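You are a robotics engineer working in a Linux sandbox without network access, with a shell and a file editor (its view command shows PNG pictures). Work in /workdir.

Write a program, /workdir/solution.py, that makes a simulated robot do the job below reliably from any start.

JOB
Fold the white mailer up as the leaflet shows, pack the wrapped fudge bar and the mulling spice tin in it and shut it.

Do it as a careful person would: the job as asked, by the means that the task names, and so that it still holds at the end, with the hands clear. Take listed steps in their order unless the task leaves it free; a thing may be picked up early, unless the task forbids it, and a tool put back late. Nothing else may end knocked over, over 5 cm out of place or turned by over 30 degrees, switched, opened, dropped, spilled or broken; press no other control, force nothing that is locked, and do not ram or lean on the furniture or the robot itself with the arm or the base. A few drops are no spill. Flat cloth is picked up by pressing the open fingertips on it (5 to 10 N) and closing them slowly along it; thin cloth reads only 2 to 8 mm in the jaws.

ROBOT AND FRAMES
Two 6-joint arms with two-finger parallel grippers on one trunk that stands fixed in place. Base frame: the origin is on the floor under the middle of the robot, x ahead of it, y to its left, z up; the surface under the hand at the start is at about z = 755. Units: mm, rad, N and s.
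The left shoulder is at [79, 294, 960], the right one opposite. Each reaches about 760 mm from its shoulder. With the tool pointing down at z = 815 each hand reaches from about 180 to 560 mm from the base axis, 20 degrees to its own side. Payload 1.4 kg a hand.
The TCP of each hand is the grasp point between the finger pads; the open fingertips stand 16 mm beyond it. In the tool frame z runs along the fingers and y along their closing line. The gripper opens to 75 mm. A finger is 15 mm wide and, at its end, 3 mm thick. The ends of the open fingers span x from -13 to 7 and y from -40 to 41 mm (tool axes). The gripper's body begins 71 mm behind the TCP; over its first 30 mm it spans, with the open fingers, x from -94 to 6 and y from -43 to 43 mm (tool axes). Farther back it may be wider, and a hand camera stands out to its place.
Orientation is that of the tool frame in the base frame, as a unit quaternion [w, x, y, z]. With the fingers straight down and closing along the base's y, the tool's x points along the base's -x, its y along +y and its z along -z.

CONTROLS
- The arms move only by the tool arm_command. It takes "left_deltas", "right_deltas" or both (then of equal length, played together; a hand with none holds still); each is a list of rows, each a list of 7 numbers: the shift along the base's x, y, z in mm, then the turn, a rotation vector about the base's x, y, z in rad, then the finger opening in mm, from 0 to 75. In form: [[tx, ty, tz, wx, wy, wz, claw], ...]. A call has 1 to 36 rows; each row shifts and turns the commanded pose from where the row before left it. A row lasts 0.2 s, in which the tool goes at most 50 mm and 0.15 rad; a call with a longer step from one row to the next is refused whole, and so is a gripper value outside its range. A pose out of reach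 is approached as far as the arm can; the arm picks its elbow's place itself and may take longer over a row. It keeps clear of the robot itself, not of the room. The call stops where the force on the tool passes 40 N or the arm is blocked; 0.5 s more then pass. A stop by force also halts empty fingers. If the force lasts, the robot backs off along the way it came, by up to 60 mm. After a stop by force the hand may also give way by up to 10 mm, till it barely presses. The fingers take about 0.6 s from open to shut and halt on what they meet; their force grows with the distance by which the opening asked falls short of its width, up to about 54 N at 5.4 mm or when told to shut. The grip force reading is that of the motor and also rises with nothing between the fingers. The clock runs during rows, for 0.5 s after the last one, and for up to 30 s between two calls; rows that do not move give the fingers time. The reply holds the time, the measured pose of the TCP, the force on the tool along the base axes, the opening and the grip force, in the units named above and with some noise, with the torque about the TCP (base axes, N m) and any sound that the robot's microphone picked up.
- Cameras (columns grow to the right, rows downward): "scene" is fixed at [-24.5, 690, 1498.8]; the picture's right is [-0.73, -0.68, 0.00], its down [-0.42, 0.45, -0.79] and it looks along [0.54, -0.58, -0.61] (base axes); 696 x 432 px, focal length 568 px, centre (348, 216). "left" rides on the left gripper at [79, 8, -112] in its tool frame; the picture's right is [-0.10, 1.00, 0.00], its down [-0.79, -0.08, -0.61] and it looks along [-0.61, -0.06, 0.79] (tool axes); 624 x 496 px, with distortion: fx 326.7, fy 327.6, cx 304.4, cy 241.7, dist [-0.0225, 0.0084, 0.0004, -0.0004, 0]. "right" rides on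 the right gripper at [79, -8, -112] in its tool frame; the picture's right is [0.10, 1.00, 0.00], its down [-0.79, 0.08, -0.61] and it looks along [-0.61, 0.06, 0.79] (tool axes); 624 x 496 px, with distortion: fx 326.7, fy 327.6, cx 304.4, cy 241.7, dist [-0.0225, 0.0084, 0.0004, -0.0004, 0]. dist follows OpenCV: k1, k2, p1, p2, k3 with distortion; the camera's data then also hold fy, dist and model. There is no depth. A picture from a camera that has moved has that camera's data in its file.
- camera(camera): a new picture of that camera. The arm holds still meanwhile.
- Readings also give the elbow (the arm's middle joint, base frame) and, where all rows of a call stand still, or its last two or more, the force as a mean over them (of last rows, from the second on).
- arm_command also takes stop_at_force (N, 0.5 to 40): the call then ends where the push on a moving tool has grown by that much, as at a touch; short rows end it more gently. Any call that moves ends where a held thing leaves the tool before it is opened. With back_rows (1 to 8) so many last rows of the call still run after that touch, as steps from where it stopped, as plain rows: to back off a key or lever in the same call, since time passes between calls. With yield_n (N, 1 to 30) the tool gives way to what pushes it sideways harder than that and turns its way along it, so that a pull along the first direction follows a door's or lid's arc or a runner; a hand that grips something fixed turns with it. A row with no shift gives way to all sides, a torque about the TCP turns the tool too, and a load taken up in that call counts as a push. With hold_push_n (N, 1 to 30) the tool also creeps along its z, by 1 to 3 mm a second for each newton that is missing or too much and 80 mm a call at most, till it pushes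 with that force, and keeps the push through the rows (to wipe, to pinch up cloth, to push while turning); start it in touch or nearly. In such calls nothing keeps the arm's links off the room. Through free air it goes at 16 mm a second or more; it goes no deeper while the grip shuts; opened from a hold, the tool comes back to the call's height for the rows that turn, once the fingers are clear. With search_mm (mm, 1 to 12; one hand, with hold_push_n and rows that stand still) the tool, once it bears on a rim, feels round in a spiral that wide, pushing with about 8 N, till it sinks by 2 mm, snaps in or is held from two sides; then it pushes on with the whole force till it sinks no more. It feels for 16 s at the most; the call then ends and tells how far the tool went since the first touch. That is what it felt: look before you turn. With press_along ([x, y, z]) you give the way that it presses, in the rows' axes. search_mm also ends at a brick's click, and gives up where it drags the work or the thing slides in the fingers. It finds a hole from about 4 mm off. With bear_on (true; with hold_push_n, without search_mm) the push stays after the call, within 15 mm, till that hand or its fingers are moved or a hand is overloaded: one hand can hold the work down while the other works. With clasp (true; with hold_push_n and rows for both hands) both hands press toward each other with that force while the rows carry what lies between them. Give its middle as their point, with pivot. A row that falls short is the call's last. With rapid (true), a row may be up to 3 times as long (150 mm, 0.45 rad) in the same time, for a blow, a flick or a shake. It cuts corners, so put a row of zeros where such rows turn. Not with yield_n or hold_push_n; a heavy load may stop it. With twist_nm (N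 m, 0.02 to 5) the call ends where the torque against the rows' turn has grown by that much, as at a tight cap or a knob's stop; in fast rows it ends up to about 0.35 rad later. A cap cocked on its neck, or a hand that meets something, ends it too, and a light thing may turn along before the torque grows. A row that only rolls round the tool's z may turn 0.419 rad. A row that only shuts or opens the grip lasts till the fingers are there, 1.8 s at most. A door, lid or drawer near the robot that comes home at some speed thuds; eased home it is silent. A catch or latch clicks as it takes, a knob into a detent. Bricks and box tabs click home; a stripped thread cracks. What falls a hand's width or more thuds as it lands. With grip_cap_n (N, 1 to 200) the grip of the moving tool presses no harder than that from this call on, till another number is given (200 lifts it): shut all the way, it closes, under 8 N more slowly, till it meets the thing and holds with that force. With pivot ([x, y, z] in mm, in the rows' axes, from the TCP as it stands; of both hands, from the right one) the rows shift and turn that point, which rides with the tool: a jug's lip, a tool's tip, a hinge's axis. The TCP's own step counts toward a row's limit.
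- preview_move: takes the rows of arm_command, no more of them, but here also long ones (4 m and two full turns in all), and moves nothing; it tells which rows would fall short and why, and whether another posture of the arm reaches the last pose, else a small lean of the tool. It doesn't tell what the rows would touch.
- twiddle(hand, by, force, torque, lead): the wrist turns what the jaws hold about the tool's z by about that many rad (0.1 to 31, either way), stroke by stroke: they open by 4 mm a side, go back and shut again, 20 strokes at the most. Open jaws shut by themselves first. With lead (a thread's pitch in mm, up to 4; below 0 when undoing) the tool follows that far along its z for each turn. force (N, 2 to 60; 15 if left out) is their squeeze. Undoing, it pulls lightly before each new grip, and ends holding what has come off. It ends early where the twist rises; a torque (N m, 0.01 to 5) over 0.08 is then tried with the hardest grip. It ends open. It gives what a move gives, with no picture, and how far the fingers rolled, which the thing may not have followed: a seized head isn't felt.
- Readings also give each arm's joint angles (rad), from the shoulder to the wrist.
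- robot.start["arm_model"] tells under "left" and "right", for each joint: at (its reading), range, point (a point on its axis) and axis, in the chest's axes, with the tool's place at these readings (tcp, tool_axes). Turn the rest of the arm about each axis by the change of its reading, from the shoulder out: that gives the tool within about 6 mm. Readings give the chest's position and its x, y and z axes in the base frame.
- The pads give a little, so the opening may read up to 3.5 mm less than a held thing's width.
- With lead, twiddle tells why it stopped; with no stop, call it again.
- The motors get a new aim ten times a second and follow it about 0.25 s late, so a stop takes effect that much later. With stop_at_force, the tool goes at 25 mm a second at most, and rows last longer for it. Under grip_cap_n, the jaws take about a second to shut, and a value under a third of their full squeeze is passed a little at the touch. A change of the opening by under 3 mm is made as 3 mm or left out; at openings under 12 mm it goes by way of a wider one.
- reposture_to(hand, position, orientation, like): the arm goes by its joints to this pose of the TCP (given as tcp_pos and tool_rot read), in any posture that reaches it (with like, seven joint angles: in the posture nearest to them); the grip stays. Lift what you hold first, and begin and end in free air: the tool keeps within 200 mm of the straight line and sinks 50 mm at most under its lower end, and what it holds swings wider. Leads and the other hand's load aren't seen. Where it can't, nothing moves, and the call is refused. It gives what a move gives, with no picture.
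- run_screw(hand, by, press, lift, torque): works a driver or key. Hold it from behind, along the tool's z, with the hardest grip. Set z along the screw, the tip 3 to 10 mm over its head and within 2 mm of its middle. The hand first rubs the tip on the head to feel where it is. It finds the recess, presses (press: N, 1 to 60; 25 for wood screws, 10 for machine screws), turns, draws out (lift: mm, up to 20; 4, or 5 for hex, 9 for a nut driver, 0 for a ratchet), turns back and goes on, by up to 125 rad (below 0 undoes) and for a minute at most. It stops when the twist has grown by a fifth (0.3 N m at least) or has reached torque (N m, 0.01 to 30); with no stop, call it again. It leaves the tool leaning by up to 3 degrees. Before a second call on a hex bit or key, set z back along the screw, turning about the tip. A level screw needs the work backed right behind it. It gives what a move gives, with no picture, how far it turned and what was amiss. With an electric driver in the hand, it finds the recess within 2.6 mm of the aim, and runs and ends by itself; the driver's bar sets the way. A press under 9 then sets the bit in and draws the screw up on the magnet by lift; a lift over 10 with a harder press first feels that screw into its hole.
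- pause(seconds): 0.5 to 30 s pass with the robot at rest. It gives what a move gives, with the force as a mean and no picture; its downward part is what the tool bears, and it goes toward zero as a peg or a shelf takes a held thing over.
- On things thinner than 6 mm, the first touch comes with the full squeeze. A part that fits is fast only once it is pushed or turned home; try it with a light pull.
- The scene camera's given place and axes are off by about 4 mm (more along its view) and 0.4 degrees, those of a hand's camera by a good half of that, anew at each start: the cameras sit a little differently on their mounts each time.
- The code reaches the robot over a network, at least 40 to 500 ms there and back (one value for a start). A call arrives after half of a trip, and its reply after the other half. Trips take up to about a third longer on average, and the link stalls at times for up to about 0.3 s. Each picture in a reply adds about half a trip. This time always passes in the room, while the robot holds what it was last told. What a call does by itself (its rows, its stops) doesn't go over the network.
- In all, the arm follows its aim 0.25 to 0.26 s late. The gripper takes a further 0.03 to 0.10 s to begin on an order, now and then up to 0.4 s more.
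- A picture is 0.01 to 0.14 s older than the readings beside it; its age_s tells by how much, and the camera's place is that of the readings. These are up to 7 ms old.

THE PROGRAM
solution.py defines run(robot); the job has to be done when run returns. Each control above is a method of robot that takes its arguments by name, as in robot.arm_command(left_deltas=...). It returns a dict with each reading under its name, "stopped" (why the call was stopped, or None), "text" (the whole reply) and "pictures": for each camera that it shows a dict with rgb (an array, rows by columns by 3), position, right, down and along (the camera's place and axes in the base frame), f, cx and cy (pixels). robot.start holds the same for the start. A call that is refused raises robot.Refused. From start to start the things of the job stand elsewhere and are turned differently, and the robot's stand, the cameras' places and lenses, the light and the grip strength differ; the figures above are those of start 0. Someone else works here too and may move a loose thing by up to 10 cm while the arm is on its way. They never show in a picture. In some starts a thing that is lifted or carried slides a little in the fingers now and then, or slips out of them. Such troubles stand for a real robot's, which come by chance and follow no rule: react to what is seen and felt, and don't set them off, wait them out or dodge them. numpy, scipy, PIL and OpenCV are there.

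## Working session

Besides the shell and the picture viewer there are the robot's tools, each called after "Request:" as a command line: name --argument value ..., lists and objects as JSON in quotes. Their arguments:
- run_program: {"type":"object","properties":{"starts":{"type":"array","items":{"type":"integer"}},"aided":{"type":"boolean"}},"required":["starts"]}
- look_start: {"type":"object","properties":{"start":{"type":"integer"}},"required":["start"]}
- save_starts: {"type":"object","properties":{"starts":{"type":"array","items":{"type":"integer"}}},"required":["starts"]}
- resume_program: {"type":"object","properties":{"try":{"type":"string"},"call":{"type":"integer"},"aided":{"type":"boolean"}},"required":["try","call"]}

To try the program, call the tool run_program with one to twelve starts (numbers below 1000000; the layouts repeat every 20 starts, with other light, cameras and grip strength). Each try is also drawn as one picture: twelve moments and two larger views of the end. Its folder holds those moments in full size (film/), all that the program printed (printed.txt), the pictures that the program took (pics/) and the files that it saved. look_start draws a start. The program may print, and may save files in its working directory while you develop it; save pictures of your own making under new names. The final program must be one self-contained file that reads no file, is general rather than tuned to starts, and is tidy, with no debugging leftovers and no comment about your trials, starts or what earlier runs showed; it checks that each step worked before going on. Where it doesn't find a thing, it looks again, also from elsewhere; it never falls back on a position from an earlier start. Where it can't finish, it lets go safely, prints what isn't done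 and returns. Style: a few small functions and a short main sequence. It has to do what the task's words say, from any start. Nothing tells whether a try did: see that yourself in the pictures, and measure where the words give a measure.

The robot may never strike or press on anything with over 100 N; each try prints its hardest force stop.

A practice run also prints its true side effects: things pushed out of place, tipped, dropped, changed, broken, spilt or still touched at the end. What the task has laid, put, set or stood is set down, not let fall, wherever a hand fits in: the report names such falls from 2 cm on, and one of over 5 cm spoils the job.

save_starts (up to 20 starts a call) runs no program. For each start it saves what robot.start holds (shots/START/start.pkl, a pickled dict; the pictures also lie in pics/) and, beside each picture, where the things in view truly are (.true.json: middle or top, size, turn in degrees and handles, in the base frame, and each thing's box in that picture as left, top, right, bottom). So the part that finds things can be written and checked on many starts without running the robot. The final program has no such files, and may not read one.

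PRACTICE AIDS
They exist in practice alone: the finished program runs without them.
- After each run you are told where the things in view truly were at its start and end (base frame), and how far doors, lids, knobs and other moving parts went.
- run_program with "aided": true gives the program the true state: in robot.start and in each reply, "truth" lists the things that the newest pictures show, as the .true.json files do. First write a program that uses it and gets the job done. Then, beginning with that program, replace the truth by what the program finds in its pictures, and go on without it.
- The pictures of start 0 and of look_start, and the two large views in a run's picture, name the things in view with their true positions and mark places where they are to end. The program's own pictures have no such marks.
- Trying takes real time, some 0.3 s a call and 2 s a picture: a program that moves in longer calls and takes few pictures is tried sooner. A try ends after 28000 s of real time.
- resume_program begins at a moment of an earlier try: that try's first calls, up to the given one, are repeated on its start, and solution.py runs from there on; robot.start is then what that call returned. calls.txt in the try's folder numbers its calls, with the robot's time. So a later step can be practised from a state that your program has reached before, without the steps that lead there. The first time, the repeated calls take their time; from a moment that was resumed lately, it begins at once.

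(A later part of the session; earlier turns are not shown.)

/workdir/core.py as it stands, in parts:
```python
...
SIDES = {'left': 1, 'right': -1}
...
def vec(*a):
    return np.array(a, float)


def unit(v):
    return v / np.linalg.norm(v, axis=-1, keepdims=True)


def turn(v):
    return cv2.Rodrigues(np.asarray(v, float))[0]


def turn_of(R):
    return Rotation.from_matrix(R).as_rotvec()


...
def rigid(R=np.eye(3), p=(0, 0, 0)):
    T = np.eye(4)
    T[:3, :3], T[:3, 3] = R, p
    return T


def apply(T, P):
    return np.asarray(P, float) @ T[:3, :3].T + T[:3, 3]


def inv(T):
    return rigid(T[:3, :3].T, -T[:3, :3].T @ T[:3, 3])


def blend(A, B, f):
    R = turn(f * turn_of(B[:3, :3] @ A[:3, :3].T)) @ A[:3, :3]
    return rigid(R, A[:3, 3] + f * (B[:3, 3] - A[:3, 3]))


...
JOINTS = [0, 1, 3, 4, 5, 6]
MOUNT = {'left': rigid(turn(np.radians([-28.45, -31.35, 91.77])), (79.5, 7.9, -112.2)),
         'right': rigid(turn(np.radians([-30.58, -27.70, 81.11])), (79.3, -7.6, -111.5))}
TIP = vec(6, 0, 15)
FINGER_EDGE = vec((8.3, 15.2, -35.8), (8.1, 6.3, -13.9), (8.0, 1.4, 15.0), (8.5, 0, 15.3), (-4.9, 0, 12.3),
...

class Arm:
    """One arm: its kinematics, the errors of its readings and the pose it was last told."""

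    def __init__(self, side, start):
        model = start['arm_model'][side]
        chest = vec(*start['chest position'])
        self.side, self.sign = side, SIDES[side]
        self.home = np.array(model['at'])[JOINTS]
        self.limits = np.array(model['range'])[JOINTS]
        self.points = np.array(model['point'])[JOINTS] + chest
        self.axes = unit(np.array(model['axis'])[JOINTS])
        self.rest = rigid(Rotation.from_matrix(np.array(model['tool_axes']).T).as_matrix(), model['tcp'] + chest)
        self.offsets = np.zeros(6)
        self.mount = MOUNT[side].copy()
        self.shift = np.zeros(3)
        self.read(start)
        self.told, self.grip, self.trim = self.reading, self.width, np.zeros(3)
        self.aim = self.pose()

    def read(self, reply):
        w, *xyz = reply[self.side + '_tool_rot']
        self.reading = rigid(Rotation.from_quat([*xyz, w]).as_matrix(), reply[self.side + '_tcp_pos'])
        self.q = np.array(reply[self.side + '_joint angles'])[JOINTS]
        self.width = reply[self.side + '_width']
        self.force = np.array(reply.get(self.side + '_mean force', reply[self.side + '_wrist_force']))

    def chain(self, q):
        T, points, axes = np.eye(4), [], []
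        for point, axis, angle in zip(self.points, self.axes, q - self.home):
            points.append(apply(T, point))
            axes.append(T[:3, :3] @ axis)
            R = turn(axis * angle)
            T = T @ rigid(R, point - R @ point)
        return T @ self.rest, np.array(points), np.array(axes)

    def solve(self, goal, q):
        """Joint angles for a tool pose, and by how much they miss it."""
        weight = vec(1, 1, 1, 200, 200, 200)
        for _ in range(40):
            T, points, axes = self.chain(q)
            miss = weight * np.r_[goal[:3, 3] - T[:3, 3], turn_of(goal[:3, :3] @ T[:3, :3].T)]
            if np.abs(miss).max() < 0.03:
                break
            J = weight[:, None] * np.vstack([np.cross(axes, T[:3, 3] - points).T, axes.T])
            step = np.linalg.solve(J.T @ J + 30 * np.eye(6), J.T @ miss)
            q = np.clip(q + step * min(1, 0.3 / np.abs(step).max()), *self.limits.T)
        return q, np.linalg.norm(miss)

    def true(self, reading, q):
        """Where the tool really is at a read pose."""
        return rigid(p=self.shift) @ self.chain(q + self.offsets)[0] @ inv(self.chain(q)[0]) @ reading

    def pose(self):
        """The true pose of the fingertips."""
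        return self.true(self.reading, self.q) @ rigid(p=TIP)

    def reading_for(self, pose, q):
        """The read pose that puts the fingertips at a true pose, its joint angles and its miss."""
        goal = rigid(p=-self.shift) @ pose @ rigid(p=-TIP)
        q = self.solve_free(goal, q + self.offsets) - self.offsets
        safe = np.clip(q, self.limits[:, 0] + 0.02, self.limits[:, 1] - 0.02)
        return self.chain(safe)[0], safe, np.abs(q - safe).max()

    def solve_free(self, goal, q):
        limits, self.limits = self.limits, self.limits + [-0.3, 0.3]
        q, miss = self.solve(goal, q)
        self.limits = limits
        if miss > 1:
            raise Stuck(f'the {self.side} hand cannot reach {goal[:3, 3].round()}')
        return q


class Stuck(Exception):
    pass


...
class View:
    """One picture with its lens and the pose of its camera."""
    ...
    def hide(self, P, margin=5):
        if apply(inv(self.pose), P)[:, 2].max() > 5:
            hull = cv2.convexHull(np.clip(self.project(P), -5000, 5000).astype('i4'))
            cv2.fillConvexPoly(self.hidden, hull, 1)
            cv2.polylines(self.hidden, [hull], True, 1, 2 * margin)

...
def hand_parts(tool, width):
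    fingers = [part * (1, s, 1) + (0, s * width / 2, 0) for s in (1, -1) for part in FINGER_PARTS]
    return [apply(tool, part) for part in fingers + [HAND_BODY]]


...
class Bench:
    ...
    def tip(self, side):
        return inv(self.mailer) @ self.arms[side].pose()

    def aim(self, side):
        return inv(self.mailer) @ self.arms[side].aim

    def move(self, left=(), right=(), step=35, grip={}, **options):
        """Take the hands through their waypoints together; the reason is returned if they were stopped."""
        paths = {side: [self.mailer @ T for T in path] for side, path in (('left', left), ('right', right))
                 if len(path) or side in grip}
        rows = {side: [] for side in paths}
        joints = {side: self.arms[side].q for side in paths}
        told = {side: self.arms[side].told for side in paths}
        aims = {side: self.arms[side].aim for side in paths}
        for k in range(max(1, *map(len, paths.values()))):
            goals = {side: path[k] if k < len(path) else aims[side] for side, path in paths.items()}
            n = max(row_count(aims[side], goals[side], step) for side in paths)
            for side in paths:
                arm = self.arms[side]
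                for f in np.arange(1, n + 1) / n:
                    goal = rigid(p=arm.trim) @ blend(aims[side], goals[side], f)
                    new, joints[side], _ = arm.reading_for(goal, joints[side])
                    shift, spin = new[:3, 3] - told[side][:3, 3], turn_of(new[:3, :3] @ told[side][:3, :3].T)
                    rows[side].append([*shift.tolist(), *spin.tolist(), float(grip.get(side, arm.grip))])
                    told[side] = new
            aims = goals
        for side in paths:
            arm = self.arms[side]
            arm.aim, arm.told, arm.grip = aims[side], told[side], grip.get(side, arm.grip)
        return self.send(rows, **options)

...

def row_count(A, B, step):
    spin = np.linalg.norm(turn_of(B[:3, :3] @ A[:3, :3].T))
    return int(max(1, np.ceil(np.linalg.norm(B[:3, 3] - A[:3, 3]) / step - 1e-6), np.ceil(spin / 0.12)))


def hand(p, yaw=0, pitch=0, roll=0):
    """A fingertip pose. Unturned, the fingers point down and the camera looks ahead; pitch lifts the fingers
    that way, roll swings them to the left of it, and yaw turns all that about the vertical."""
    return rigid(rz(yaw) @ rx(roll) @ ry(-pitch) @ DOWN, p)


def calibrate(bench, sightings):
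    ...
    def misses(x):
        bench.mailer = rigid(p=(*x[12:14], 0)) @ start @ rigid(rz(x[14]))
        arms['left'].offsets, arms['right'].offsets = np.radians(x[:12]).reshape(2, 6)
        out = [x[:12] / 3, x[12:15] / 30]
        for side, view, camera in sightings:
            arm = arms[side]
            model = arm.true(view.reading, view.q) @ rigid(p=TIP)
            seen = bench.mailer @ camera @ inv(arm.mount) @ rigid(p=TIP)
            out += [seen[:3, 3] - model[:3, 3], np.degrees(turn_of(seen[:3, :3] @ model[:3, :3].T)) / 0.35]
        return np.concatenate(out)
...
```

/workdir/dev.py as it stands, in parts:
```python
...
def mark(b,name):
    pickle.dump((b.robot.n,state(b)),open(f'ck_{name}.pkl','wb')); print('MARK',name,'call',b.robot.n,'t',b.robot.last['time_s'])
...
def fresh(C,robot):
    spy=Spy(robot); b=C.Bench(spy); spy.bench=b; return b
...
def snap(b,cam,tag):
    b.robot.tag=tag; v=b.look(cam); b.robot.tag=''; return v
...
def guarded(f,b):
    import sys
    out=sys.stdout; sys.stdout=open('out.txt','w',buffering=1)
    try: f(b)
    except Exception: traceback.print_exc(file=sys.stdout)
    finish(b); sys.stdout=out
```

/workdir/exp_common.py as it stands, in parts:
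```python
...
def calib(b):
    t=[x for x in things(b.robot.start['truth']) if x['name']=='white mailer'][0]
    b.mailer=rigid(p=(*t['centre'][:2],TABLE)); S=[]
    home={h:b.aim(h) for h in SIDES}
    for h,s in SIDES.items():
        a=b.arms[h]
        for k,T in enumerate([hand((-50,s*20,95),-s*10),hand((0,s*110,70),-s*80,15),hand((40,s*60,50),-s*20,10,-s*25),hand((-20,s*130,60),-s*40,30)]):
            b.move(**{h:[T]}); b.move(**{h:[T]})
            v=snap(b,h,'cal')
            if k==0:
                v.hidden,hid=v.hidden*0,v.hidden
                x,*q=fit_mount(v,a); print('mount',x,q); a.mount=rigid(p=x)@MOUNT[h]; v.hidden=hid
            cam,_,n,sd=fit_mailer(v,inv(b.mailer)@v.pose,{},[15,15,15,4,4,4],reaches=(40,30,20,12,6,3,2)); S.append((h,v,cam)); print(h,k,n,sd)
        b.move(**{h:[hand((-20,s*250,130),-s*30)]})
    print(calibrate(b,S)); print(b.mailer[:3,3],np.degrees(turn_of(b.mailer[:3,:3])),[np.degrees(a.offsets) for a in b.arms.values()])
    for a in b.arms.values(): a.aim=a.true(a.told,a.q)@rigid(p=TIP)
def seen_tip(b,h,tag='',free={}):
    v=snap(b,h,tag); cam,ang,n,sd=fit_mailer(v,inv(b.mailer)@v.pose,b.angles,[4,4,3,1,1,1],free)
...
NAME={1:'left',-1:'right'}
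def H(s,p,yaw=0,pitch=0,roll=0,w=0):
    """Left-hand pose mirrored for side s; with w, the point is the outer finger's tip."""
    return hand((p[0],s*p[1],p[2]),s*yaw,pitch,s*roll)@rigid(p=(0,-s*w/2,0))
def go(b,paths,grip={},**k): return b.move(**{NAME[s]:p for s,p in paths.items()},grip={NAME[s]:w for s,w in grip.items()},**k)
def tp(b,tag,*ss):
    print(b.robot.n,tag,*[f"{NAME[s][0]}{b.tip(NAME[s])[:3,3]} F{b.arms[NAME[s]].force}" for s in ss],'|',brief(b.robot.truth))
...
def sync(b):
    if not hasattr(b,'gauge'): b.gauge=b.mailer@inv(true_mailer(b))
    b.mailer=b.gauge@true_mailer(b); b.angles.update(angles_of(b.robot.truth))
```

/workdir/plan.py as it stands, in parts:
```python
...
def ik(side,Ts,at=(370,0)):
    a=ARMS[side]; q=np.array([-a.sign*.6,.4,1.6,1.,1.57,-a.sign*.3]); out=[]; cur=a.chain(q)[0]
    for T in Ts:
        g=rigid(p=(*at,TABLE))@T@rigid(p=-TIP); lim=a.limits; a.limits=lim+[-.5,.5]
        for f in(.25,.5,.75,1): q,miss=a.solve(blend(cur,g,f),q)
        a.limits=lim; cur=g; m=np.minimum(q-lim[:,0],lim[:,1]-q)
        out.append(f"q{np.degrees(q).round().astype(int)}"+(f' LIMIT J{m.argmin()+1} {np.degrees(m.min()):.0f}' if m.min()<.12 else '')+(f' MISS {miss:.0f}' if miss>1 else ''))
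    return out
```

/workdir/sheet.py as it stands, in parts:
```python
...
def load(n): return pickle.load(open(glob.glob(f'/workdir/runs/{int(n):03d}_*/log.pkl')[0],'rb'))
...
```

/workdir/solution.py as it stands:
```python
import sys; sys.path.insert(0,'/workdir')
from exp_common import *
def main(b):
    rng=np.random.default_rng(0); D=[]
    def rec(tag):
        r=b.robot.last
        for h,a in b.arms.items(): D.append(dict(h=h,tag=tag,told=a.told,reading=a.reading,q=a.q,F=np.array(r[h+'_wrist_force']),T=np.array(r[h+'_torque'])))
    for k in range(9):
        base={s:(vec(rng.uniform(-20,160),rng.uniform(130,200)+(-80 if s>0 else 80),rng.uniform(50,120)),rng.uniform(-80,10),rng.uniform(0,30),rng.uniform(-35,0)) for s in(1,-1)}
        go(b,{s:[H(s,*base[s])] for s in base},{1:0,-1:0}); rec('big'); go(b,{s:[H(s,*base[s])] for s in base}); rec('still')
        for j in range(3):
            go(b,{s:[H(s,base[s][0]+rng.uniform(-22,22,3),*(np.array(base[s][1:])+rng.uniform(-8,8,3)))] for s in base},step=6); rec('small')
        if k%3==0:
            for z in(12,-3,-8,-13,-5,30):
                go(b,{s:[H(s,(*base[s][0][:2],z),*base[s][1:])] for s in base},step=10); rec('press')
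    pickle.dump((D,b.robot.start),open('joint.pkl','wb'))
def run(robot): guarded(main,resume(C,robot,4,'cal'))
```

View /workdir/tmp/a.png

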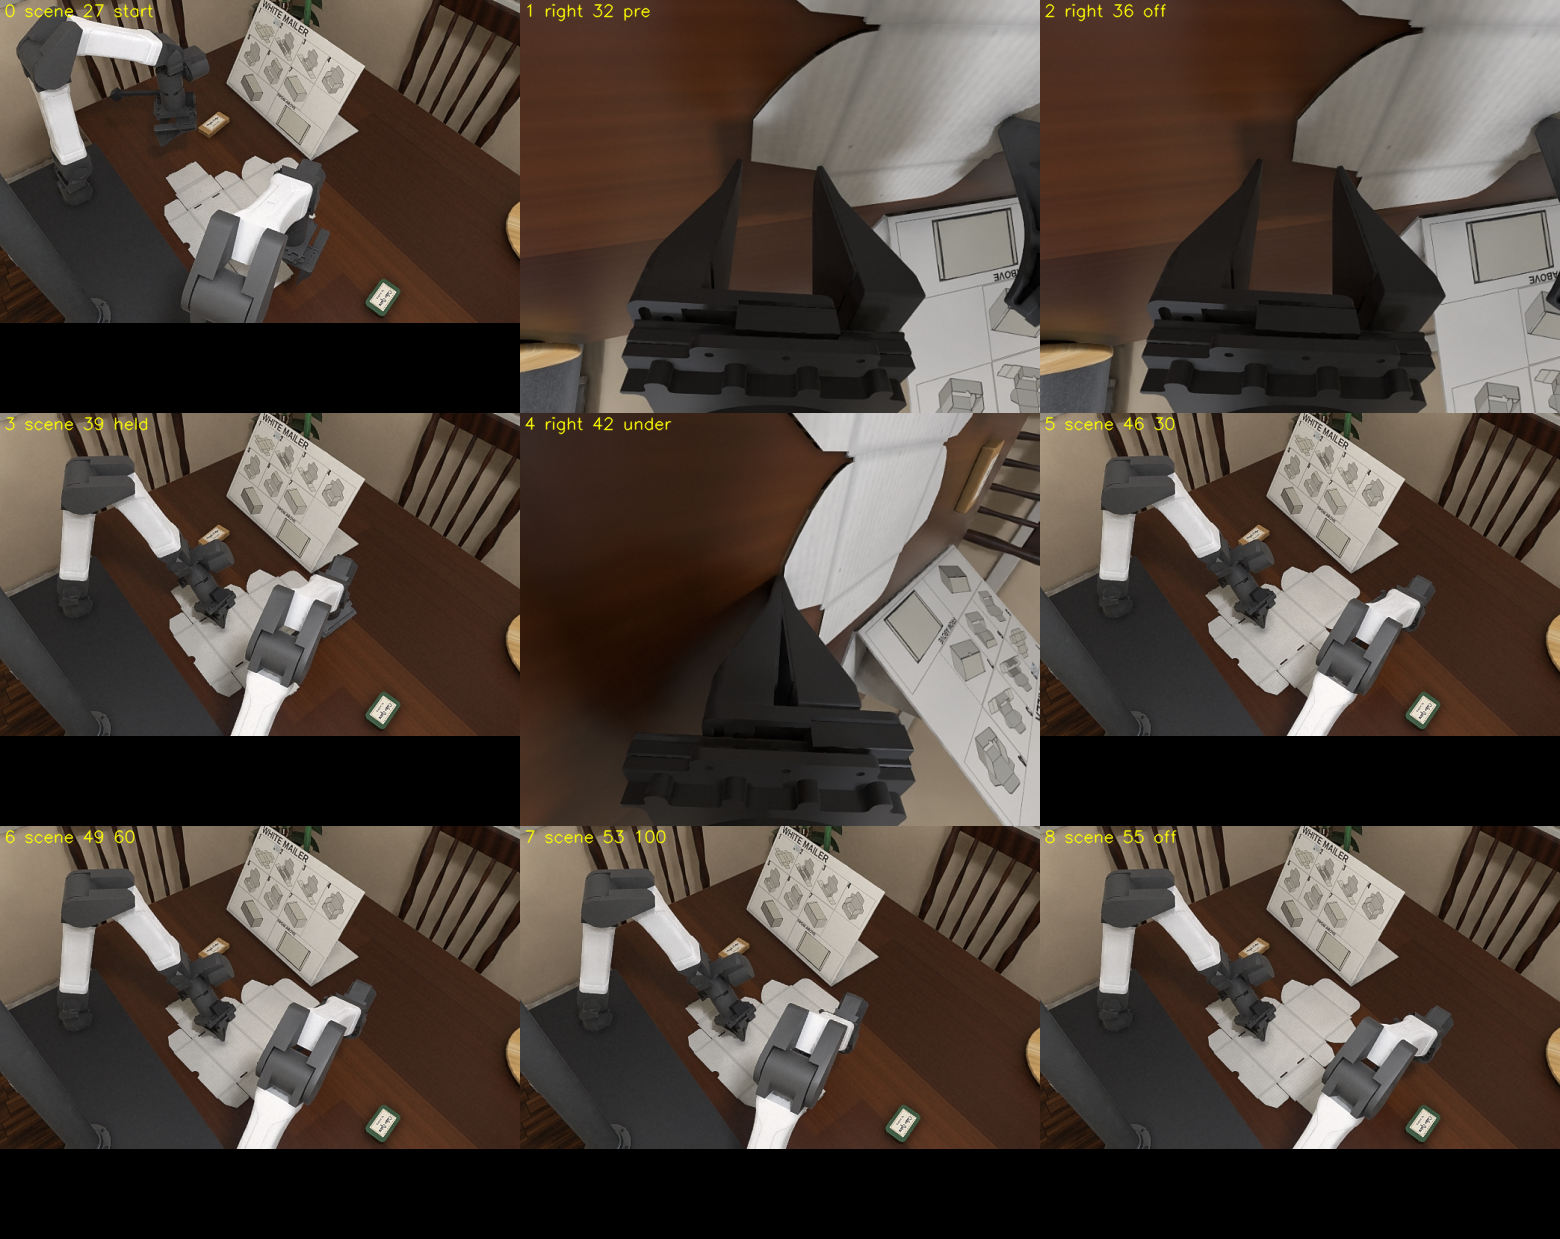

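```bash
cd /workdir && python3 - <<'E'
s=open('solution.py').read()
s=s.replace("rng.uniform(-20,160),rng.uniform(130,200)+(-80 if s>0 else 80)","rng.uniform(20,120),rng.uniform(130,170)+(-70 if s>0 else 70)").replace("rng.uniform(-80,10)","rng.uniform(-60,0)").replace("rng.uniform(0,30)","rng.uniform(5,30)").replace("rng.uniform(-35,0)","rng.uniform(-30,0)")
s=s.replace("    for k in range(9):","    for k in range(10):").replace("rec('press')\n    pickle","rec('press')\n        pickle")
open('solution.py','w').write(s)
E
cat > tmp/j.py <<'E'
import sys; sys.path.insert(0,'/workdir')
from plan import *
import glob
np.set_printoptions(precision=2)
D,_=pickle.load(open(glob.glob('/workdir/runs/014*/joint.pkl')[0],'rb'))
for i,h in enumerate(SIDES):
    a=ARMS[h]; E=[];T=[];Q=[];tags=[];QT=[];dd=[]
    for d in D:
        if d['h']!=h: continue
        qr,_=a.solve(d['reading'],d['q']); qt,_=a.solve(d['told'],qr); P,pts,axs=a.chain(qr); dd.append(qr-d['q'])
        J=np.vstack([np.cross(axs,(P[:3,3]-pts)/1000).T,axs.T]); E.append(qt-qr); T.append(-J.T@np.r_[d['F'],d['T']]); Q.append(qr); tags.append(d['tag']); QT.append(qt)
    E,T,Q,tags,QT=map(np.array,(E,T,Q,tags,QT)); dq=np.r_[np.zeros((1,6)),np.diff(QT,axis=0)]
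    print(h,len(E),'fk mismatch',np.degrees(np.mean(dd,0)),np.degrees(np.std(dd,0)))
    for j in range(6):
        k=np.polyfit(E[:,j],T[:,j],1); s=f' J{j+1} K={k[0]:.1f} c={k[1]:.2f} res {np.std(T[:,j]-np.polyval(k,E[:,j])):.2f} rng {np.ptp(T[:,j]):.1f}'
        for t in('big','small'):
            for sg in(1,-1):
                m=(tags==t)&(sg*dq[:,j]>np.radians(1.5)); s+=f' | {t}{sg:+d} {np.degrees(E[m,j]).mean():.2f}±{np.degrees(E[m,j]).std():.2f}'
        m=np.flatnonzero(tags=='still'); s+=f' | still change {np.degrees(np.abs(E[m,j]-E[m-1,j])).mean():.2f}'
        print(s)
E
```

```text
(no output)
```

Request:
resume_program --try "004_start1" --call 26 --aided false

```text
start 1: the program ran to its end; ended at 156 s after 74 calls; force stops 0; side effects: none; picture: runs/014_start1/film.png
truly, at the start (base frame, mm): white mailer middle [325.0, 80.0, 756.0], turned -90.0 degrees; wrapped fudge bar middle [493.0, 380.0, 764.0], turned 13.0 degrees; white mailer inside top [329.0, 80.0, 758.0], turned -90.0 degrees; mulling spice tin middle [490.0, -304.0, 764.0], turned -168.0 degrees; white mailer left inner wall middle [325.0, 266.0, 756.0], turned to 0.0 degrees (shut 90.0, open 0.0); white mailer left wall top middle [325.0, 233.0, 756.0], turned to 0.0 degrees (shut 90.0, open 0.0); white mailer right inner wall middle [325.0, -106.0, 756.0], turned to 0.0 degrees (shut 90.0, open 0.0); white mailer left front ear middle [242.0, 189.0, 756.0], turned to -0.0 degrees (shut 90.0, open 0.0); white mailer left outer wall middle [325.0, 199.0, 756.0], turned to -0.0 degrees (shut 90.0, open 0.0); white mailer right wall top middle [325.0, -73.0, 756.0], turned to 0.0 degrees (shut 90.0, open 0.0); white mailer left back ear middle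 [408.0, 189.0, 756.0], turned to 0.0 degrees (shut 90.0, open 0.0); white mailer right outer wall middle [325.0, -39.0, 756.0], turned to -0.0 degrees (shut 90.0, open 0.0)
truly, at the end (base frame, mm): white mailer middle [324.0, 80.0, 757.0], turned -90.0 degrees; wrapped fudge bar middle [493.0, 380.0, 764.0], turned 13.0 degrees; white mailer inside top [328.0, 80.0, 758.0], turned -90.0 degrees; mulling spice tin middle [490.0, -304.0, 764.0], turned -168.0 degrees; white mailer left back ear middle [407.0, 189.0, 757.0], turned to 0.1 degrees (shut 90.0, open 0.0); white mailer right inner wall middle [325.0, -106.0, 757.0], turned to -0.0 degrees (shut 90.0, open 0.0); white mailer left lid wing middle [492.0, 180.0, 757.0], turned to 0.1 degrees (shut 90.0, open 0.0); white mailer back wall middle [409.0, 80.0, 757.0], turned to -0.0 degrees (shut 90.0, open 0.0); white mailer right wall top middle [325.0, -73.0, 757.0], turned to -0.0 degrees (shut 90.0, open 0.0); white mailer left outer wall middle [324.0, 199.0, 757.0], turned to 0.0 degrees (shut 90.0, open 0.0); white mailer left wall top middle [324.0, 233.0, 757.0], turned to -0.0 degrees (shut 90.0, open 0.0); white mailer lid middle [492.0, 81.0, 757.0], turned to 0.0 degrees (shut 90.0, open 0.0); white mailer right outer wall middle [325.0, -39.0, 757.0], turned to 0.0 degrees (shut 90.0, open 0.0); white mailer left inner wall middle [324.0, 266.0, 757.0], turned to -0.0 degrees (shut 90.0, open 0.0); white mailer right back ear middle [408.0, -28.0, 757.0], turned to 0.0 degrees (shut 90.0, open 0.0); white mailer left front ear middle [241.0, 188.0, 757.0], turned to 0.0 degrees (shut 90.0, open 0.0)
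truly, parts that move: white mailer left inner wall turns from 90 (shut) to 0 (open) degrees: 0 at the start, 0 to 0 on the way, -0 at the end; white mailer left wall top turns from 90 (shut) to 0 (open) degrees: 0 at the start, 0 to 0 on the way, -0 at the end; white mailer right inner wall turns from 90 (shut) to 0 (open) degrees: 0 at the start, 0 to 0 on the way, -0 at the end; white mailer left front ear turns from 90 (shut) to 0 (open) degrees: -0 at the start, -0 to -0 on the way, 0 at the end; white mailer left outer wall turns from 90 (shut) to 0 (open) degrees: -0 at the start, -0 to -0 on the way, 0 at the end; white mailer right wall top turns from 90 (shut) to 0 (open) degrees: 0 at the start, 0 to 0 on the way, -0 at the end; white mailer left back ear turns from 90 (shut) to 0 (open) degrees: 0 at the start, 0 to 0.1 on the way, 0.1 at the end; white mailer right outer wall turns from 90 (shut) to 0 (open) degrees: -0 at the start, -0 to -0 on the way, 0 at the end
```

```bash
cd /workdir && tail -3 runs/014*/out.txt; python3 tmp/j.py
```

```text
left 74 fk mismatch [ 0.04  0.02  0.01 -0.04  0.01  0.05] [0.04 0.06 0.07 0.09 0.04 0.06]
 J1 K=23.6 c=-0.04 res 0.22 rng 1.0 | big+1 0.32±0.07 | big-1 -0.04±0.13 | small+1 0.32±0.12 | small-1 -0.06±0.11 | still change 0.04
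 J2 K=39.6 c=-0.01 res 0.74 rng 4.3 | big+1 0.72±0.14 | big-1 -0.48±0.12 | small+1 0.77±0.26 | small-1 -0.58±0.11 | still change 0.05
 J3 K=75.6 c=0.30 res 0.61 rng 3.8 | big+1 0.23±0.16 | big-1 -0.71±0.19 | small+1 0.17±0.19 | small-1 -0.82±0.30 | still change 0.06
 J4 K=0.4 c=-0.16 res 0.62 rng 2.9 | big+1 0.49±0.14 | big-1 -0.15±0.15 | small+1 0.50±0.19 | small-1 -0.16±0.24 | still change 0.09
 J5 K=4.3 c=0.01 res 0.12 rng 0.6 | big+1 0.28±0.10 | big-1 -0.39±0.13 | small+1 0.27±0.14 | small-1 -0.32±0.14 | still change 0.03
 J6 K=5.9 c=-0.02 res 0.06 rng 0.4 | big+1 0.39±0.15 | big-1 -0.09±0.04 | small+1 0.40±0.14 | small-1 -0.14±0.22 | still change 0.03
right 74 fk mismatch [-0.02 -0.01  0.05 -0.04  0.01 -0.02] [0.04 0.06 0.07 0.07 0.06 0.06]
 J1 K=11.5 c=0.06 res 0.29 rng 1.5 | big+1 0.07±0.04 | big-1 -0.26±0.13 | small+1 0.06±0.10 | small-1 -0.34±0.10 | still change 0.02
 J2 K=33.6 c=0.05 res 0.69 rng 3.7 | big+1 1.01±0.31 | big-1 -0.48±0.19 | small+1 0.77±0.14 | small-1 -0.52±0.10 | still change 0.03
 J3 K=73.1 c=0.24 res 0.53 rng 3.6 | big+1 0.18±0.25 | big-1 -0.85±0.50 | small+1 0.20±0.18 | small-1 -0.67±0.25 | still change 0.05
 J4 K=-7.9 c=-0.10 res 0.55 rng 2.7 | big+1 0.53±0.28 | big-1 -0.23±0.19 | small+1 0.45±0.17 | small-1 -0.27±0.28 | still change 0.06
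 J5 K=-0.8 c=0.01 res 0.13 rng 0.6 | big+1 0.21±0.06 | big-1 -0.52±0.13 | small+1 0.23±0.16 | small-1 -0.60±0.17 | still change 0.04
 J6 K=4.5 c=-0.00 res 0.06 rng 0.3 | big+1 0.26±0.22 | big-1 -0.38±0.15 | small+1 0.28±0.13 | small-1 -0.49±0.18 | still change 0.06
```

```bash
cd /workdir && cat > tmp/j2.py <<'E'
import sys; sys.path.insert(0,'/workdir')
from plan import *
import glob
np.set_printoptions(precision=2)
D,_=pickle.load(open(glob.glob('/workdir/runs/014*/joint.pkl')[0],'rb'))
for i,h in enumerate(SIDES):
    a=ARMS[h]; n=0
    for d in D:
        if d['h']!=h or d['tag']!='press': continue
        n+=1
        if n%6 in(2,0) or n>18: continue
        qr,_=a.solve(d['reading'],d['q']); qt,_=a.solve(d['told'],qr); P,pts,axs=a.chain(qr); tip=apply(P,TIP)
        J=np.cross(axs,(tip-pts)/1000)
        print(h[0],'e',np.degrees(qt-qr),'F',d['F'],'T',d['T'],'tau',-J@d['F'],'dp',(apply(d['told'],TIP)-tip).round(1))
E
python3 tmp/j2.py
```

```text
l e [ 0.22  0.62  0.15 -0.05  0.25  0.33] F [0.9 0.5 1.5] T [-0.03  0.03 -0.01] tau [ 0.32  0.67  0.65  0.25 -0.11  0.05] dp [-3.3  0.2 -4.6]
l e [ 0.23  1.95  0.63 -1.99  0.21  0.31] F [-4.   2.3  8.5] T [ 0.02  0.02 -0.01] tau [ 0.19  2.19  0.04 -0.7   0.1  -0.12] dp [ -3.4   0.1 -13.1]
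l e [ 0.26  2.84  0.55 -2.58  0.25  0.31] F [-2.6  2.1 11.1] T [ 0.11  0.1  -0.04] tau [ 0.34  3.41  1.24 -0.19  0.1  -0.06] dp [ -3.6   0.1 -17.9]
l e [ 0.25  1.56  0.37 -1.2   0.22  0.21] F [-2.8  1.7  8.5] T [ 0.06  0.01 -0.03] tau [ 0.16  2.45  0.61 -0.35  0.11 -0.08] dp [ -3.4   0.1 -10.3]
l e [ 0.44  0.53  0.19 -0.08  0.4  -0.24] F [-0.9  0.6  1.2] T [-0.05 -0.01  0.04] tau [ 0.08  0.2  -0.18 -0.23 -0.03  0.02] dp [-3.2 -0.2 -3.9]
l e [ 0.35  2.02  0.57 -2.06  0.42 -0.2 ] F [-1.4  0.6  7.7] T [0.02 0.09 0.02] tau [ 0.02  2.26  0.97 -0.13  0.1  -0.02] dp [ -2.6   0.2 -12.8]
l e [ 0.34  2.77  0.75 -2.98  0.42 -0.22] F [-3.4  2.1 12.6] T [0.07 0.17 0.01] tau [ 0.25  3.42  0.97 -0.58  0.05  0.02] dp [ -2.6   0.3 -17.2]
l e [ 0.36  1.53  0.48 -1.48  0.42 -0.2 ] F [-1.6  1.8  7.8] T [0.04 0.07 0.02] tau [ 0.39  2.18  0.74 -0.28 -0.08  0.04] dp [-2.7  0.2 -9.9]
l e [ 0.19  0.91 -0.42  0.41  0.32 -0.29] F [0.7 0.5 1. ] T [-0.01  0.07 -0.02] tau [ 0.29  0.45  0.4   0.11 -0.08  0.03] dp [-1.8  0.6 -4.5]
l e [ 0.15  2.08 -0.04 -1.25  0.33 -0.26] F [-4.2  2.1  6.9] T [0.08 0.04 0.07] tau [ 0.04  1.52 -0.58 -1.28  0.22 -0.2 ] dp [ -1.5   0.8 -13.5]
l e [ 0.25  2.78  0.02 -1.9   0.34 -0.34] F [-1.5  0.8  7.3] T [ 0.04  0.04 -0.03] tau [ 0.03  2.27  0.69 -0.53  0.29 -0.13] dp [ -2.    0.3 -18.2]
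l e [ 0.21  1.69 -0.08 -0.86  0.45 -0.19] F [-2.7  1.4  4.7] T [ 0.   -0.05  0.01] tau [ 0.04  1.07 -0.33 -0.83  0.15 -0.13] dp [ -1.6   0.7 -10.9]
r e [-0.36  0.7   0.09 -0.23 -0.93 -0.4 ] F [-0.2 -0.1  2. ] T [-0.03  0.06 -0.04] tau [ 0.01  0.67  0.37  0.1   0.14 -0.04] dp [-2.3 -0.5 -3.4]
r e [-0.11  1.5   0.09 -1.06 -0.33 -0.3 ] F [-1.1 -0.7  4.8] T [ 0.    0.07 -0.05] tau [ 0.08  1.45  0.52  0.09  0.32 -0.09] dp [-2.1 -0.4 -7.9]
r e [ 0.13  2.12  0.22 -1.84  0.7  -0.35] F [-1.9 -2.5  9.2] T [-0.05  0.03  0.  ] tau [ 0.6   2.77  0.98  0.17  0.46 -0.12] dp [ -1.8  -1.7 -12.6]
r e [ 0.13  0.53  0.15 -0.18  0.7  -0.36] F [-1.  -1.7  3.7] T [ 0.03 -0.01  0.  ] tau [ 0.45  1.04  0.24 -0.01  0.1  -0.02] dp [-1.8 -1.7 -4.7]
r e [ 0.04  0.81 -0.12 -0.1  -0.29  0.13] F [ 0.4 -0.6  0.6] T [ 0.04  0.01 -0.03] tau [ 0.24  0.21  0.16  0.03 -0.11  0.03] dp [-1.8  0.6 -3.9]
r e [ 0.    1.87  0.24 -1.51 -0.3   0.09] F [-0.5 -0.6  6.7] T [-0.03  0.07  0.03] tau [ 0.1   1.96  0.93 -0.17  0.11 -0.03] dp [ -2.1   0.2 -10.8]
r e [ 0.03  2.62  0.45 -2.48 -0.3   0.12] F [-3.  -2.5 10.1] T [-0.05  0.03  0.01] tau [ 0.25  2.41  0.22 -0.96  0.08 -0.02] dp [ -2.3   0.3 -15.6]
r e [ 0.07  1.36  0.16 -0.93 -0.29  0.15] F [-0.8 -0.4  7.4] T [ 0.02 -0.01  0.01] tau [-0.01  2.15  0.97 -0.22  0.18 -0.05] dp [-2.4  0.5 -7.8]
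r e [-0.49 -0.72  0.66 -0.81 -0.85  0.19] F [ 2.   0.9 -0.4] T [-0.04  0.04  0.02] tau [ 0.01  0.29  0.86  0.55 -0.   -0.03] dp [1.2 0.3 2.4]
r e [-0.38  1.19  0.37 -0.94 -0.55  0.08] F [-1.1 -1.2  5.8] T [-0.06  0.07  0.01] tau [ 0.23  1.71  0.63 -0.1  -0.1   0.04] dp [-2.5 -1.8 -7.8]
r e [-0.36  2.02  0.55 -1.95 -0.54  0.1 ] F [-1.4 -1.2  9.6] T [-0.06  0.02 -0.01] tau [ 0.18  2.98  1.36  0.02 -0.06  0.03] dp [ -2.6  -1.7 -12.7]
r e [-0.36  0.7   0.28 -0.36 -0.54  0.1 ] F [-0.6  0.5  3.6] T [-0.05 -0.01 -0.03] tau [-0.26  1.19  0.65  0.09  0.14 -0.04] dp [-2.6 -1.7 -5. ]
```

```bash
cd /workdir && python3 - <<'E'
s=open('core.py').read()
a=s.index("class Arm:"); b=s.index("class Stuck")
s=s[:a]+'''class Arm:
    """One arm: its kinematics, the errors of its readings and the pose it was last told."""

    def __init__(self, side, start):
        model = start['arm_model'][side]
        chest = vec(*start['chest position'])
        self.side, self.sign = side, SIDES[side]
        self.home = np.array(model['at'])[JOINTS]
        self.limits = np.array(model['range'])[JOINTS]
        self.points = np.array(model['point'])[JOINTS] + chest
        self.axes = unit(np.array(model['axis'])[JOINTS])
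        self.rest = rigid(Rotation.from_matrix(np.array(model['tool_axes']).T).as_matrix(), model['tcp'] + chest)
        self.offsets, self.shift = np.zeros(6), np.zeros(3)
        self.mount = MOUNT[side].copy()
        self.lag = JOINT_LAG.copy()
        self.read(start)
        self.grip = self.width
        self.restart()

    def read(self, reply):
        w, *xyz = reply[self.side + '_tool_rot']
        self.reading = rigid(Rotation.from_quat([*xyz, w]).as_matrix(), reply[self.side + '_tcp_pos'])
        self.q = self.solve(self.reading, np.array(reply[self.side + '_joint angles'])[JOINTS])
        self.width = reply[self.side + '_width']
        self.force = np.array(reply[self.side + '_wrist_force'])

    def restart(self):
        """After a stop, the robot takes the measured pose as its command."""
        self.told, self.aim, self.push = self.reading, self.pose(), np.zeros(3)
        self.wanted, self.loaded, self.rising = self.q, self.q, np.zeros(6, int)

    def chain(self, q):
        T, points, axes = np.eye(4), [], []
        for point, axis, angle in zip(self.points, self.axes, q - self.home):
            points.append(apply(T, point))
            axes.append(T[:3, :3] @ axis)
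            R = turn(axis * angle)
            T = T @ rigid(R, point - R @ point)
        return T @ self.rest, np.array(points), np.array(axes)

    def solve(self, goal, q):
        weight = vec(1, 1, 1, 200, 200, 200)
        for _ in range(40):
            T, points, axes = self.chain(q)
            miss = weight * np.r_[goal[:3, 3] - T[:3, 3], turn_of(goal[:3, :3] @ T[:3, :3].T)]
            if np.abs(miss).max() < 0.03:
                return q
            J = weight[:, None] * np.vstack([np.cross(axes, T[:3, 3] - points).T, axes.T])
            step = np.linalg.solve(J.T @ J + 30 * np.eye(6), J.T @ miss)
            q = np.clip(q + step * min(1, 0.3 / np.abs(step).max()), *(self.limits + [-0.3, 0.3]).T)
        raise Stuck(f'the {self.side} hand cannot reach {goal[:3, 3].round()}')

    def true(self, q):
        """Where the tool really is at these joint readings."""
        return rigid(p=self.shift) @ self.chain(q + self.offsets)[0]

    def pose(self):
        return self.true(self.q) @ rigid(p=TIP)

    def joints_for(self, pose, q):
        return self.solve(rigid(p=-self.shift) @ pose @ rigid(p=-TIP), q + self.offsets) - self.offsets

    def row(self, pose, push, grip):
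        """The next row: it leads the soft joints by their friction and by what the push bends them."""
        self.aim, self.push, self.grip = pose, push, grip
        self.wanted = self.joints_for(pose, self.wanted)
        T, points, axes = self.chain(self.wanted)
        loaded = self.wanted + np.cross(axes, apply(T, TIP) - points) @ push / 1000 / JOINT_STIFFNESS
        self.rising = np.where(np.abs(loaded - self.loaded) > 4e-4, loaded > self.loaded, self.rising)
        self.loaded = loaded
        q = np.clip(loaded + self.lag[self.rising, range(6)], *(self.limits + [0.02, -0.02]).T)
        T, before = self.chain(q)[0], self.told
        shift, spin = T[:3, 3] - before[:3, 3], turn_of(T[:3, :3] @ before[:3, :3].T)
        shift, spin = shift / max(1, np.linalg.norm(shift) / 49), spin / max(1, np.linalg.norm(spin) / 0.148)
        self.told = rigid(turn(spin) @ before[:3, :3], before[:3, 3] + shift)
        return [*shift.tolist(), *spin.tolist(), float(grip)]

    def learn_lag(self):
        miss = np.clip(self.wanted - self.q, -0.01, 0.01)
        self.lag[self.rising, range(6)] += 0.8 * miss
        self.rising = np.where(np.abs(miss) > 1e-3, miss > 0, self.rising)


'''+s[b:]
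s=s.replace("TIP = vec(6, 0, 15)","JOINT_STIFFNESS = vec(80, 80, 80, 10, 10, 10)\nJOINT_LAG = np.radians([[-0.17, -0.5, -0.7, -0.18, -0.35, -0.25], [0.17, 0.75, 0.18, 0.48, 0.3, 0.25]])\nTIP = vec(6, 0, 15)")
a=s.index("    def move(self, left"); b=s.index("def row_count")
s=s[:a]+'''    def move(self, left=(), right=(), step=30, grip={}, **options):
        """Take the hands through their waypoints together; a waypoint is a pose or a (pose, push) pair."""
        paths = {side: path for side, path in (('left', left), ('right', right)) if len(path) or side in grip}
        rows = {side: [] for side in paths}
        for k in range(max(1, *map(len, paths.values()))):
            legs = {}
            for side, path in paths.items():
                arm = self.arms[side]
                goal, push = arm.aim, arm.push
                if k < len(path):
                    goal, push = path[k] if isinstance(path[k], tuple) else (path[k], (0, 0, 0))
                    goal, push = self.mailer @ goal, self.mailer[:3, :3] @ push
                legs[side] = arm.aim, goal, arm.push, push
            n = max(row_count(*leg, step) for leg in legs.values())
            for side, (A, B, a, b) in legs.items():
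                arm = self.arms[side]
                rows[side] += [arm.row(blend(A, B, f), a + f * (b - a), grip.get(side, arm.grip))
                               for f in np.arange(1, n + 1) / n]
        return self.send(rows, **options)

    def send(self, rows, **options):
        count = max(map(len, rows.values()))
        for first in range(0, count, 36):
            reply = self.robot.arm_command(**{side + '_deltas': part[first:first + 36]
                                              for side, part in rows.items()}, **options)
            for arm in self.arms.values():
                arm.read(reply)
            if reply['stopped'] or 'out of reach' in reply['text']:
                for side in rows:
                    self.arms[side].restart()
                return reply['stopped'] or 'out of reach'

    def settle(self, *sides, within=1.0):
        """In free air, make up for what is left of the joints' friction."""
        for _ in range(3):
            off = [side for side in sides if np.linalg.norm((self.aim(side) - self.tip(side))[:3, 3]) > within]
            if not off:
                break
            for side in off:
                self.arms[side].learn_lag()
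            self.move(**{side: [self.aim(side)] for side in off})

    def look(self, side):
        view = View(self.robot.camera(camera=side)['pictures'][side])
        if side in SIDES:
            arm = self.arms[side]
            view.q = arm.solve(view.given @ inv(MOUNT[side]), arm.q)
            view.pose = arm.true(view.q) @ arm.mount
            for part in hand_parts(arm.true(view.q), arm.width):
                view.hide(part)
        for other, arm in self.arms.items():
            if other != side:
                for part in hand_parts(arm.true(arm.q), arm.width):
                    view.hide(part, 8)
        return view


'''+s[b:]
a=s.index("def row_count"); b=s.index("def hand(p")
s=s[:a]+'''def row_count(A, B, a, b, step):
    spin = np.linalg.norm(turn_of(B[:3, :3] @ A[:3, :3].T))
    return int(np.ceil(max(np.linalg.norm(B[:3, 3] - A[:3, 3]) / step, spin / 0.11, np.linalg.norm(b - a) / 3, 0.5)))


'''+s[b:]
s=s.replace("model = arm.true(view.reading, view.q) @ rigid(p=TIP)","model = arm.true(view.q) @ rigid(p=TIP)")
open('core.py','w').write(s)
s=open('exp_common.py').read()
s=s.replace("    for a in b.arms.values(): a.aim=a.true(a.told,a.q)@rigid(p=TIP)\n","    for a in b.arms.values(): a.aim=a.true(a.wanted)@rigid(p=TIP)\n")
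s=s.replace("b.move(**{h:[T]}); b.move(**{h:[T]})","b.move(**{h:[T]}); e=(b.tip(h)-T)[:3,3]; b.settle(h); print('err',e,(b.tip(h)-T)[:3,3],b.robot.n)")
open('exp_common.py','w').write(s)
s=open('plan.py').read()
s=s.replace("lim=a.limits; a.limits=lim+[-.5,.5]","lim=a.limits; miss=0").replace("        for f in(.25,.5,.75,1): q,miss=a.solve(blend(cur,g,f),q)\n","        try:\n            for f in(.25,.5,.75,1): q=a.solve(blend(cur,g,f),q)\n            cur=g\n        except Stuck: miss=99\n").replace("a.limits=lim; cur=g; ","")
open('plan.py','w').write(s)
E
cat > solution.py <<'E'
import sys; sys.path.insert(0,'/workdir')
from exp_common import *
def main(b):
    calib(b); snap(b,'scene','start'); sync(b); mark(b,'cal')
    s=-1; w=40
    def K(p): return H(-s,p,-30,25)
    def L(a,gap=0,dz=0): t=np.radians(a); return H(s,(176,77.3+54*np.cos(t)+gap,54*np.sin(t)+dz),0,20,-14,w)
    def F(a,r=5,t=0): a=np.radians(a); return vec(0,s*(-r*np.cos(a)-t*np.sin(a)),t*np.cos(a)-r*np.sin(a))
    go(b,{s:[L(0,7,40)],-s:[K((170,50,50))]},{s:w,-s:0})
    go(b,{-s:[K((170,50,10))],s:[L(0,7,10)]}); b.settle('left','right'); tp(b,'pre',s,-s)
    go(b,{-s:[K((170,50,3)),(K((170,50,3)),(0,0,-14))]},step=5); tp(b,'hold',-s)
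    snap(b,NAME[s],'pre')
    go(b,{s:[L(0,7),(L(0,6),(0,0,-2)),(L(0),F(0,6,-2))]},step=4); tp(b,'push',s)
    for a in(10,25,40,50):
        go(b,{s:[(L(a),F(a,5,.5))]},step=3); tp(b,f'lift {a}',s)
    go(b,{s:[L(40),L(15,10)]},step=10); tp(b,'off',s); snap(b,NAME[s],'off')
    def K(p): return H(-s,p,-80,35)
    go(b,{-s:[b.tip(NAME[-s]),H(-s,(170,50,50),-30,25),K((-10,30,40)),K((-10,30,10))]}); go(b,{-s:[K((-10,30,3)),(K((-10,30,3)),(0,0,-14))]},step=5); sync(b); tp(b,'hold',-s)
    snap(b,'scene','held'); mark(b,'wing')
    def U(a,r,y,under=5):
        t=np.radians(a); return H(s,(54+r*np.cos(t)+under*np.sin(t),y,r*np.sin(t)-under*np.cos(t)+1.5),0,0,-48)
    go(b,{s:[H(s,(172,150,30),0,0,-48),H(s,(172,140,5),0,0,-48)]},{s:0}); b.settle(NAME[s]); go(b,{s:[H(s,(172,114,4),0,0,-48)]},step=6); tp(b,'under',s); snap(b,NAME[s],'under')
    for a,r,y in((10,118,108),(20,116,100),(30,114,92),(45,110,80),(60,105,70),(75,95,62),(90,85,60),(100,80,60)):
        go(b,{s:[U(a,r,y)]},step=6); tp(b,f'{a}',s)
        if a in(30,60,100): snap(b,'scene',f'{a}')
    go(b,{s:[U(80,85,60),U(60,95,65),U(45,100,80),U(35,100,150)]},step=15); tp(b,'off',s); snap(b,'scene','off'); mark(b,'back1')
def run(robot): guarded(main,fresh(C,robot))
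E
```

```text
(no output)
```

Request:
run_program --starts '[1]' --aided true

```text
start 1: the program ran to its end; ended at 89 s after 60 calls; force stops 0; side effects: gift box is still touched; picture: runs/015_start1/film.png
truly, at the start (base frame, mm): white mailer middle [325.0, 80.0, 756.0], turned -90.0 degrees; wrapped fudge bar middle [493.0, 380.0, 764.0], turned 13.0 degrees; white mailer inside top [329.0, 80.0, 758.0], turned -90.0 degrees; mulling spice tin middle [490.0, -304.0, 764.0], turned -168.0 degrees; white mailer left inner wall middle [325.0, 266.0, 756.0], turned to 0.0 degrees (shut 90.0, open 0.0); white mailer left wall top middle [325.0, 233.0, 756.0], turned to 0.0 degrees (shut 90.0, open 0.0); white mailer right inner wall middle [325.0, -106.0, 756.0], turned to 0.0 degrees (shut 90.0, open 0.0); white mailer left front ear middle [242.0, 189.0, 756.0], turned to -0.0 degrees (shut 90.0, open 0.0); white mailer left outer wall middle [325.0, 199.0, 756.0], turned to -0.0 degrees (shut 90.0, open 0.0); white mailer right wall top middle [325.0, -73.0, 756.0], turned to 0.0 degrees (shut 90.0, open 0.0); white mailer left back ear middle [408.0, 189.0, 756.0], turned to 0.0 degrees (shut 90.0, open 0.0); white mailer right outer wall middle [325.0, -39.0, 756.0], turned to -0.0 degrees (shut 90.0, open 0.0)
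truly, at the end (base frame, mm): white mailer middle [325.0, 80.0, 756.0], turned -90.0 degrees; wrapped fudge bar middle [493.0, 380.0, 764.0], turned 13.0 degrees; white mailer inside top [329.0, 80.0, 758.0], turned -90.0 degrees; mulling spice tin middle [490.0, -304.0, 764.0], turned -168.0 degrees; white mailer front wall middle [241.0, 80.0, 757.0], turned to 0.0 degrees (shut 90.0, open 0.0); white mailer left outer wall middle [325.0, 199.0, 756.0], turned to 0.0 degrees (shut 90.0, open 0.0); white mailer right lid wing middle [493.0, -19.0, 757.0], turned to -0.0 degrees (shut 90.0, open 0.0); white mailer right back ear middle [408.0, -29.0, 757.0], turned to 0.0 degrees (shut 90.0, open 0.0); white mailer left front ear middle [242.0, 189.0, 757.0], turned to 0.0 degrees (shut 90.0, open 0.0); white mailer back wall middle [410.0, 80.0, 757.0], turned to 0.0 degrees (shut 90.0, open 0.0); white mailer left wall top middle [325.0, 233.0, 757.0], turned to -0.0 degrees (shut 90.0, open 0.0); white mailer left back ear middle [408.0, 189.0, 757.0], turned to 0.1 degrees (shut 90.0, open 0.0); white mailer left inner wall middle [325.0, 266.0, 757.0], turned to -0.0 degrees (shut 90.0, open 0.0); white mailer right outer wall middle [325.0, -39.0, 756.0], turned to 0.0 degrees (shut 90.0, open 0.0); white mailer right wall top middle [325.0, -73.0, 757.0], turned to -0.0 degrees (shut 90.0, open 0.0); white mailer right front ear middle [242.0, -29.0, 757.0], turned to 0.0 degrees (shut 90.0, open 0.0)
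truly, parts that move: white mailer left inner wall turns from 90 (shut) to 0 (open) degrees: 0 at the start, 0 to 0 on the way, -0 at the end; white mailer left wall top turns from 90 (shut) to 0 (open) degrees: 0 at the start, 0 to 0 on the way, -0 at the end; white mailer right inner wall turns from 90 (shut) to 0 (open) degrees: 0 at the start, 0 to 0 on the way, -0 at the end; white mailer left front ear turns from 90 (shut) to 0 (open) degrees: -0 at the start, -0 to -0 on the way, 0 at the end; white mailer left outer wall turns from 90 (shut) to 0 (open) degrees: -0 at the start, -0 to -0 on the way, 0 at the end; white mailer right wall top turns from 90 (shut) to 0 (open) degrees: 0 at the start, 0 to 0 on the way, -0 at the end; white mailer left back ear turns from 90 (shut) to 0 (open) degrees: 0 at the start, 0 to 0.1 on the way, 0.1 at the end; white mailer right outer wall turns from 90 (shut) to 0 (open) degrees: -0 at the start, -0 to -0 on the way, 0 at the end
```

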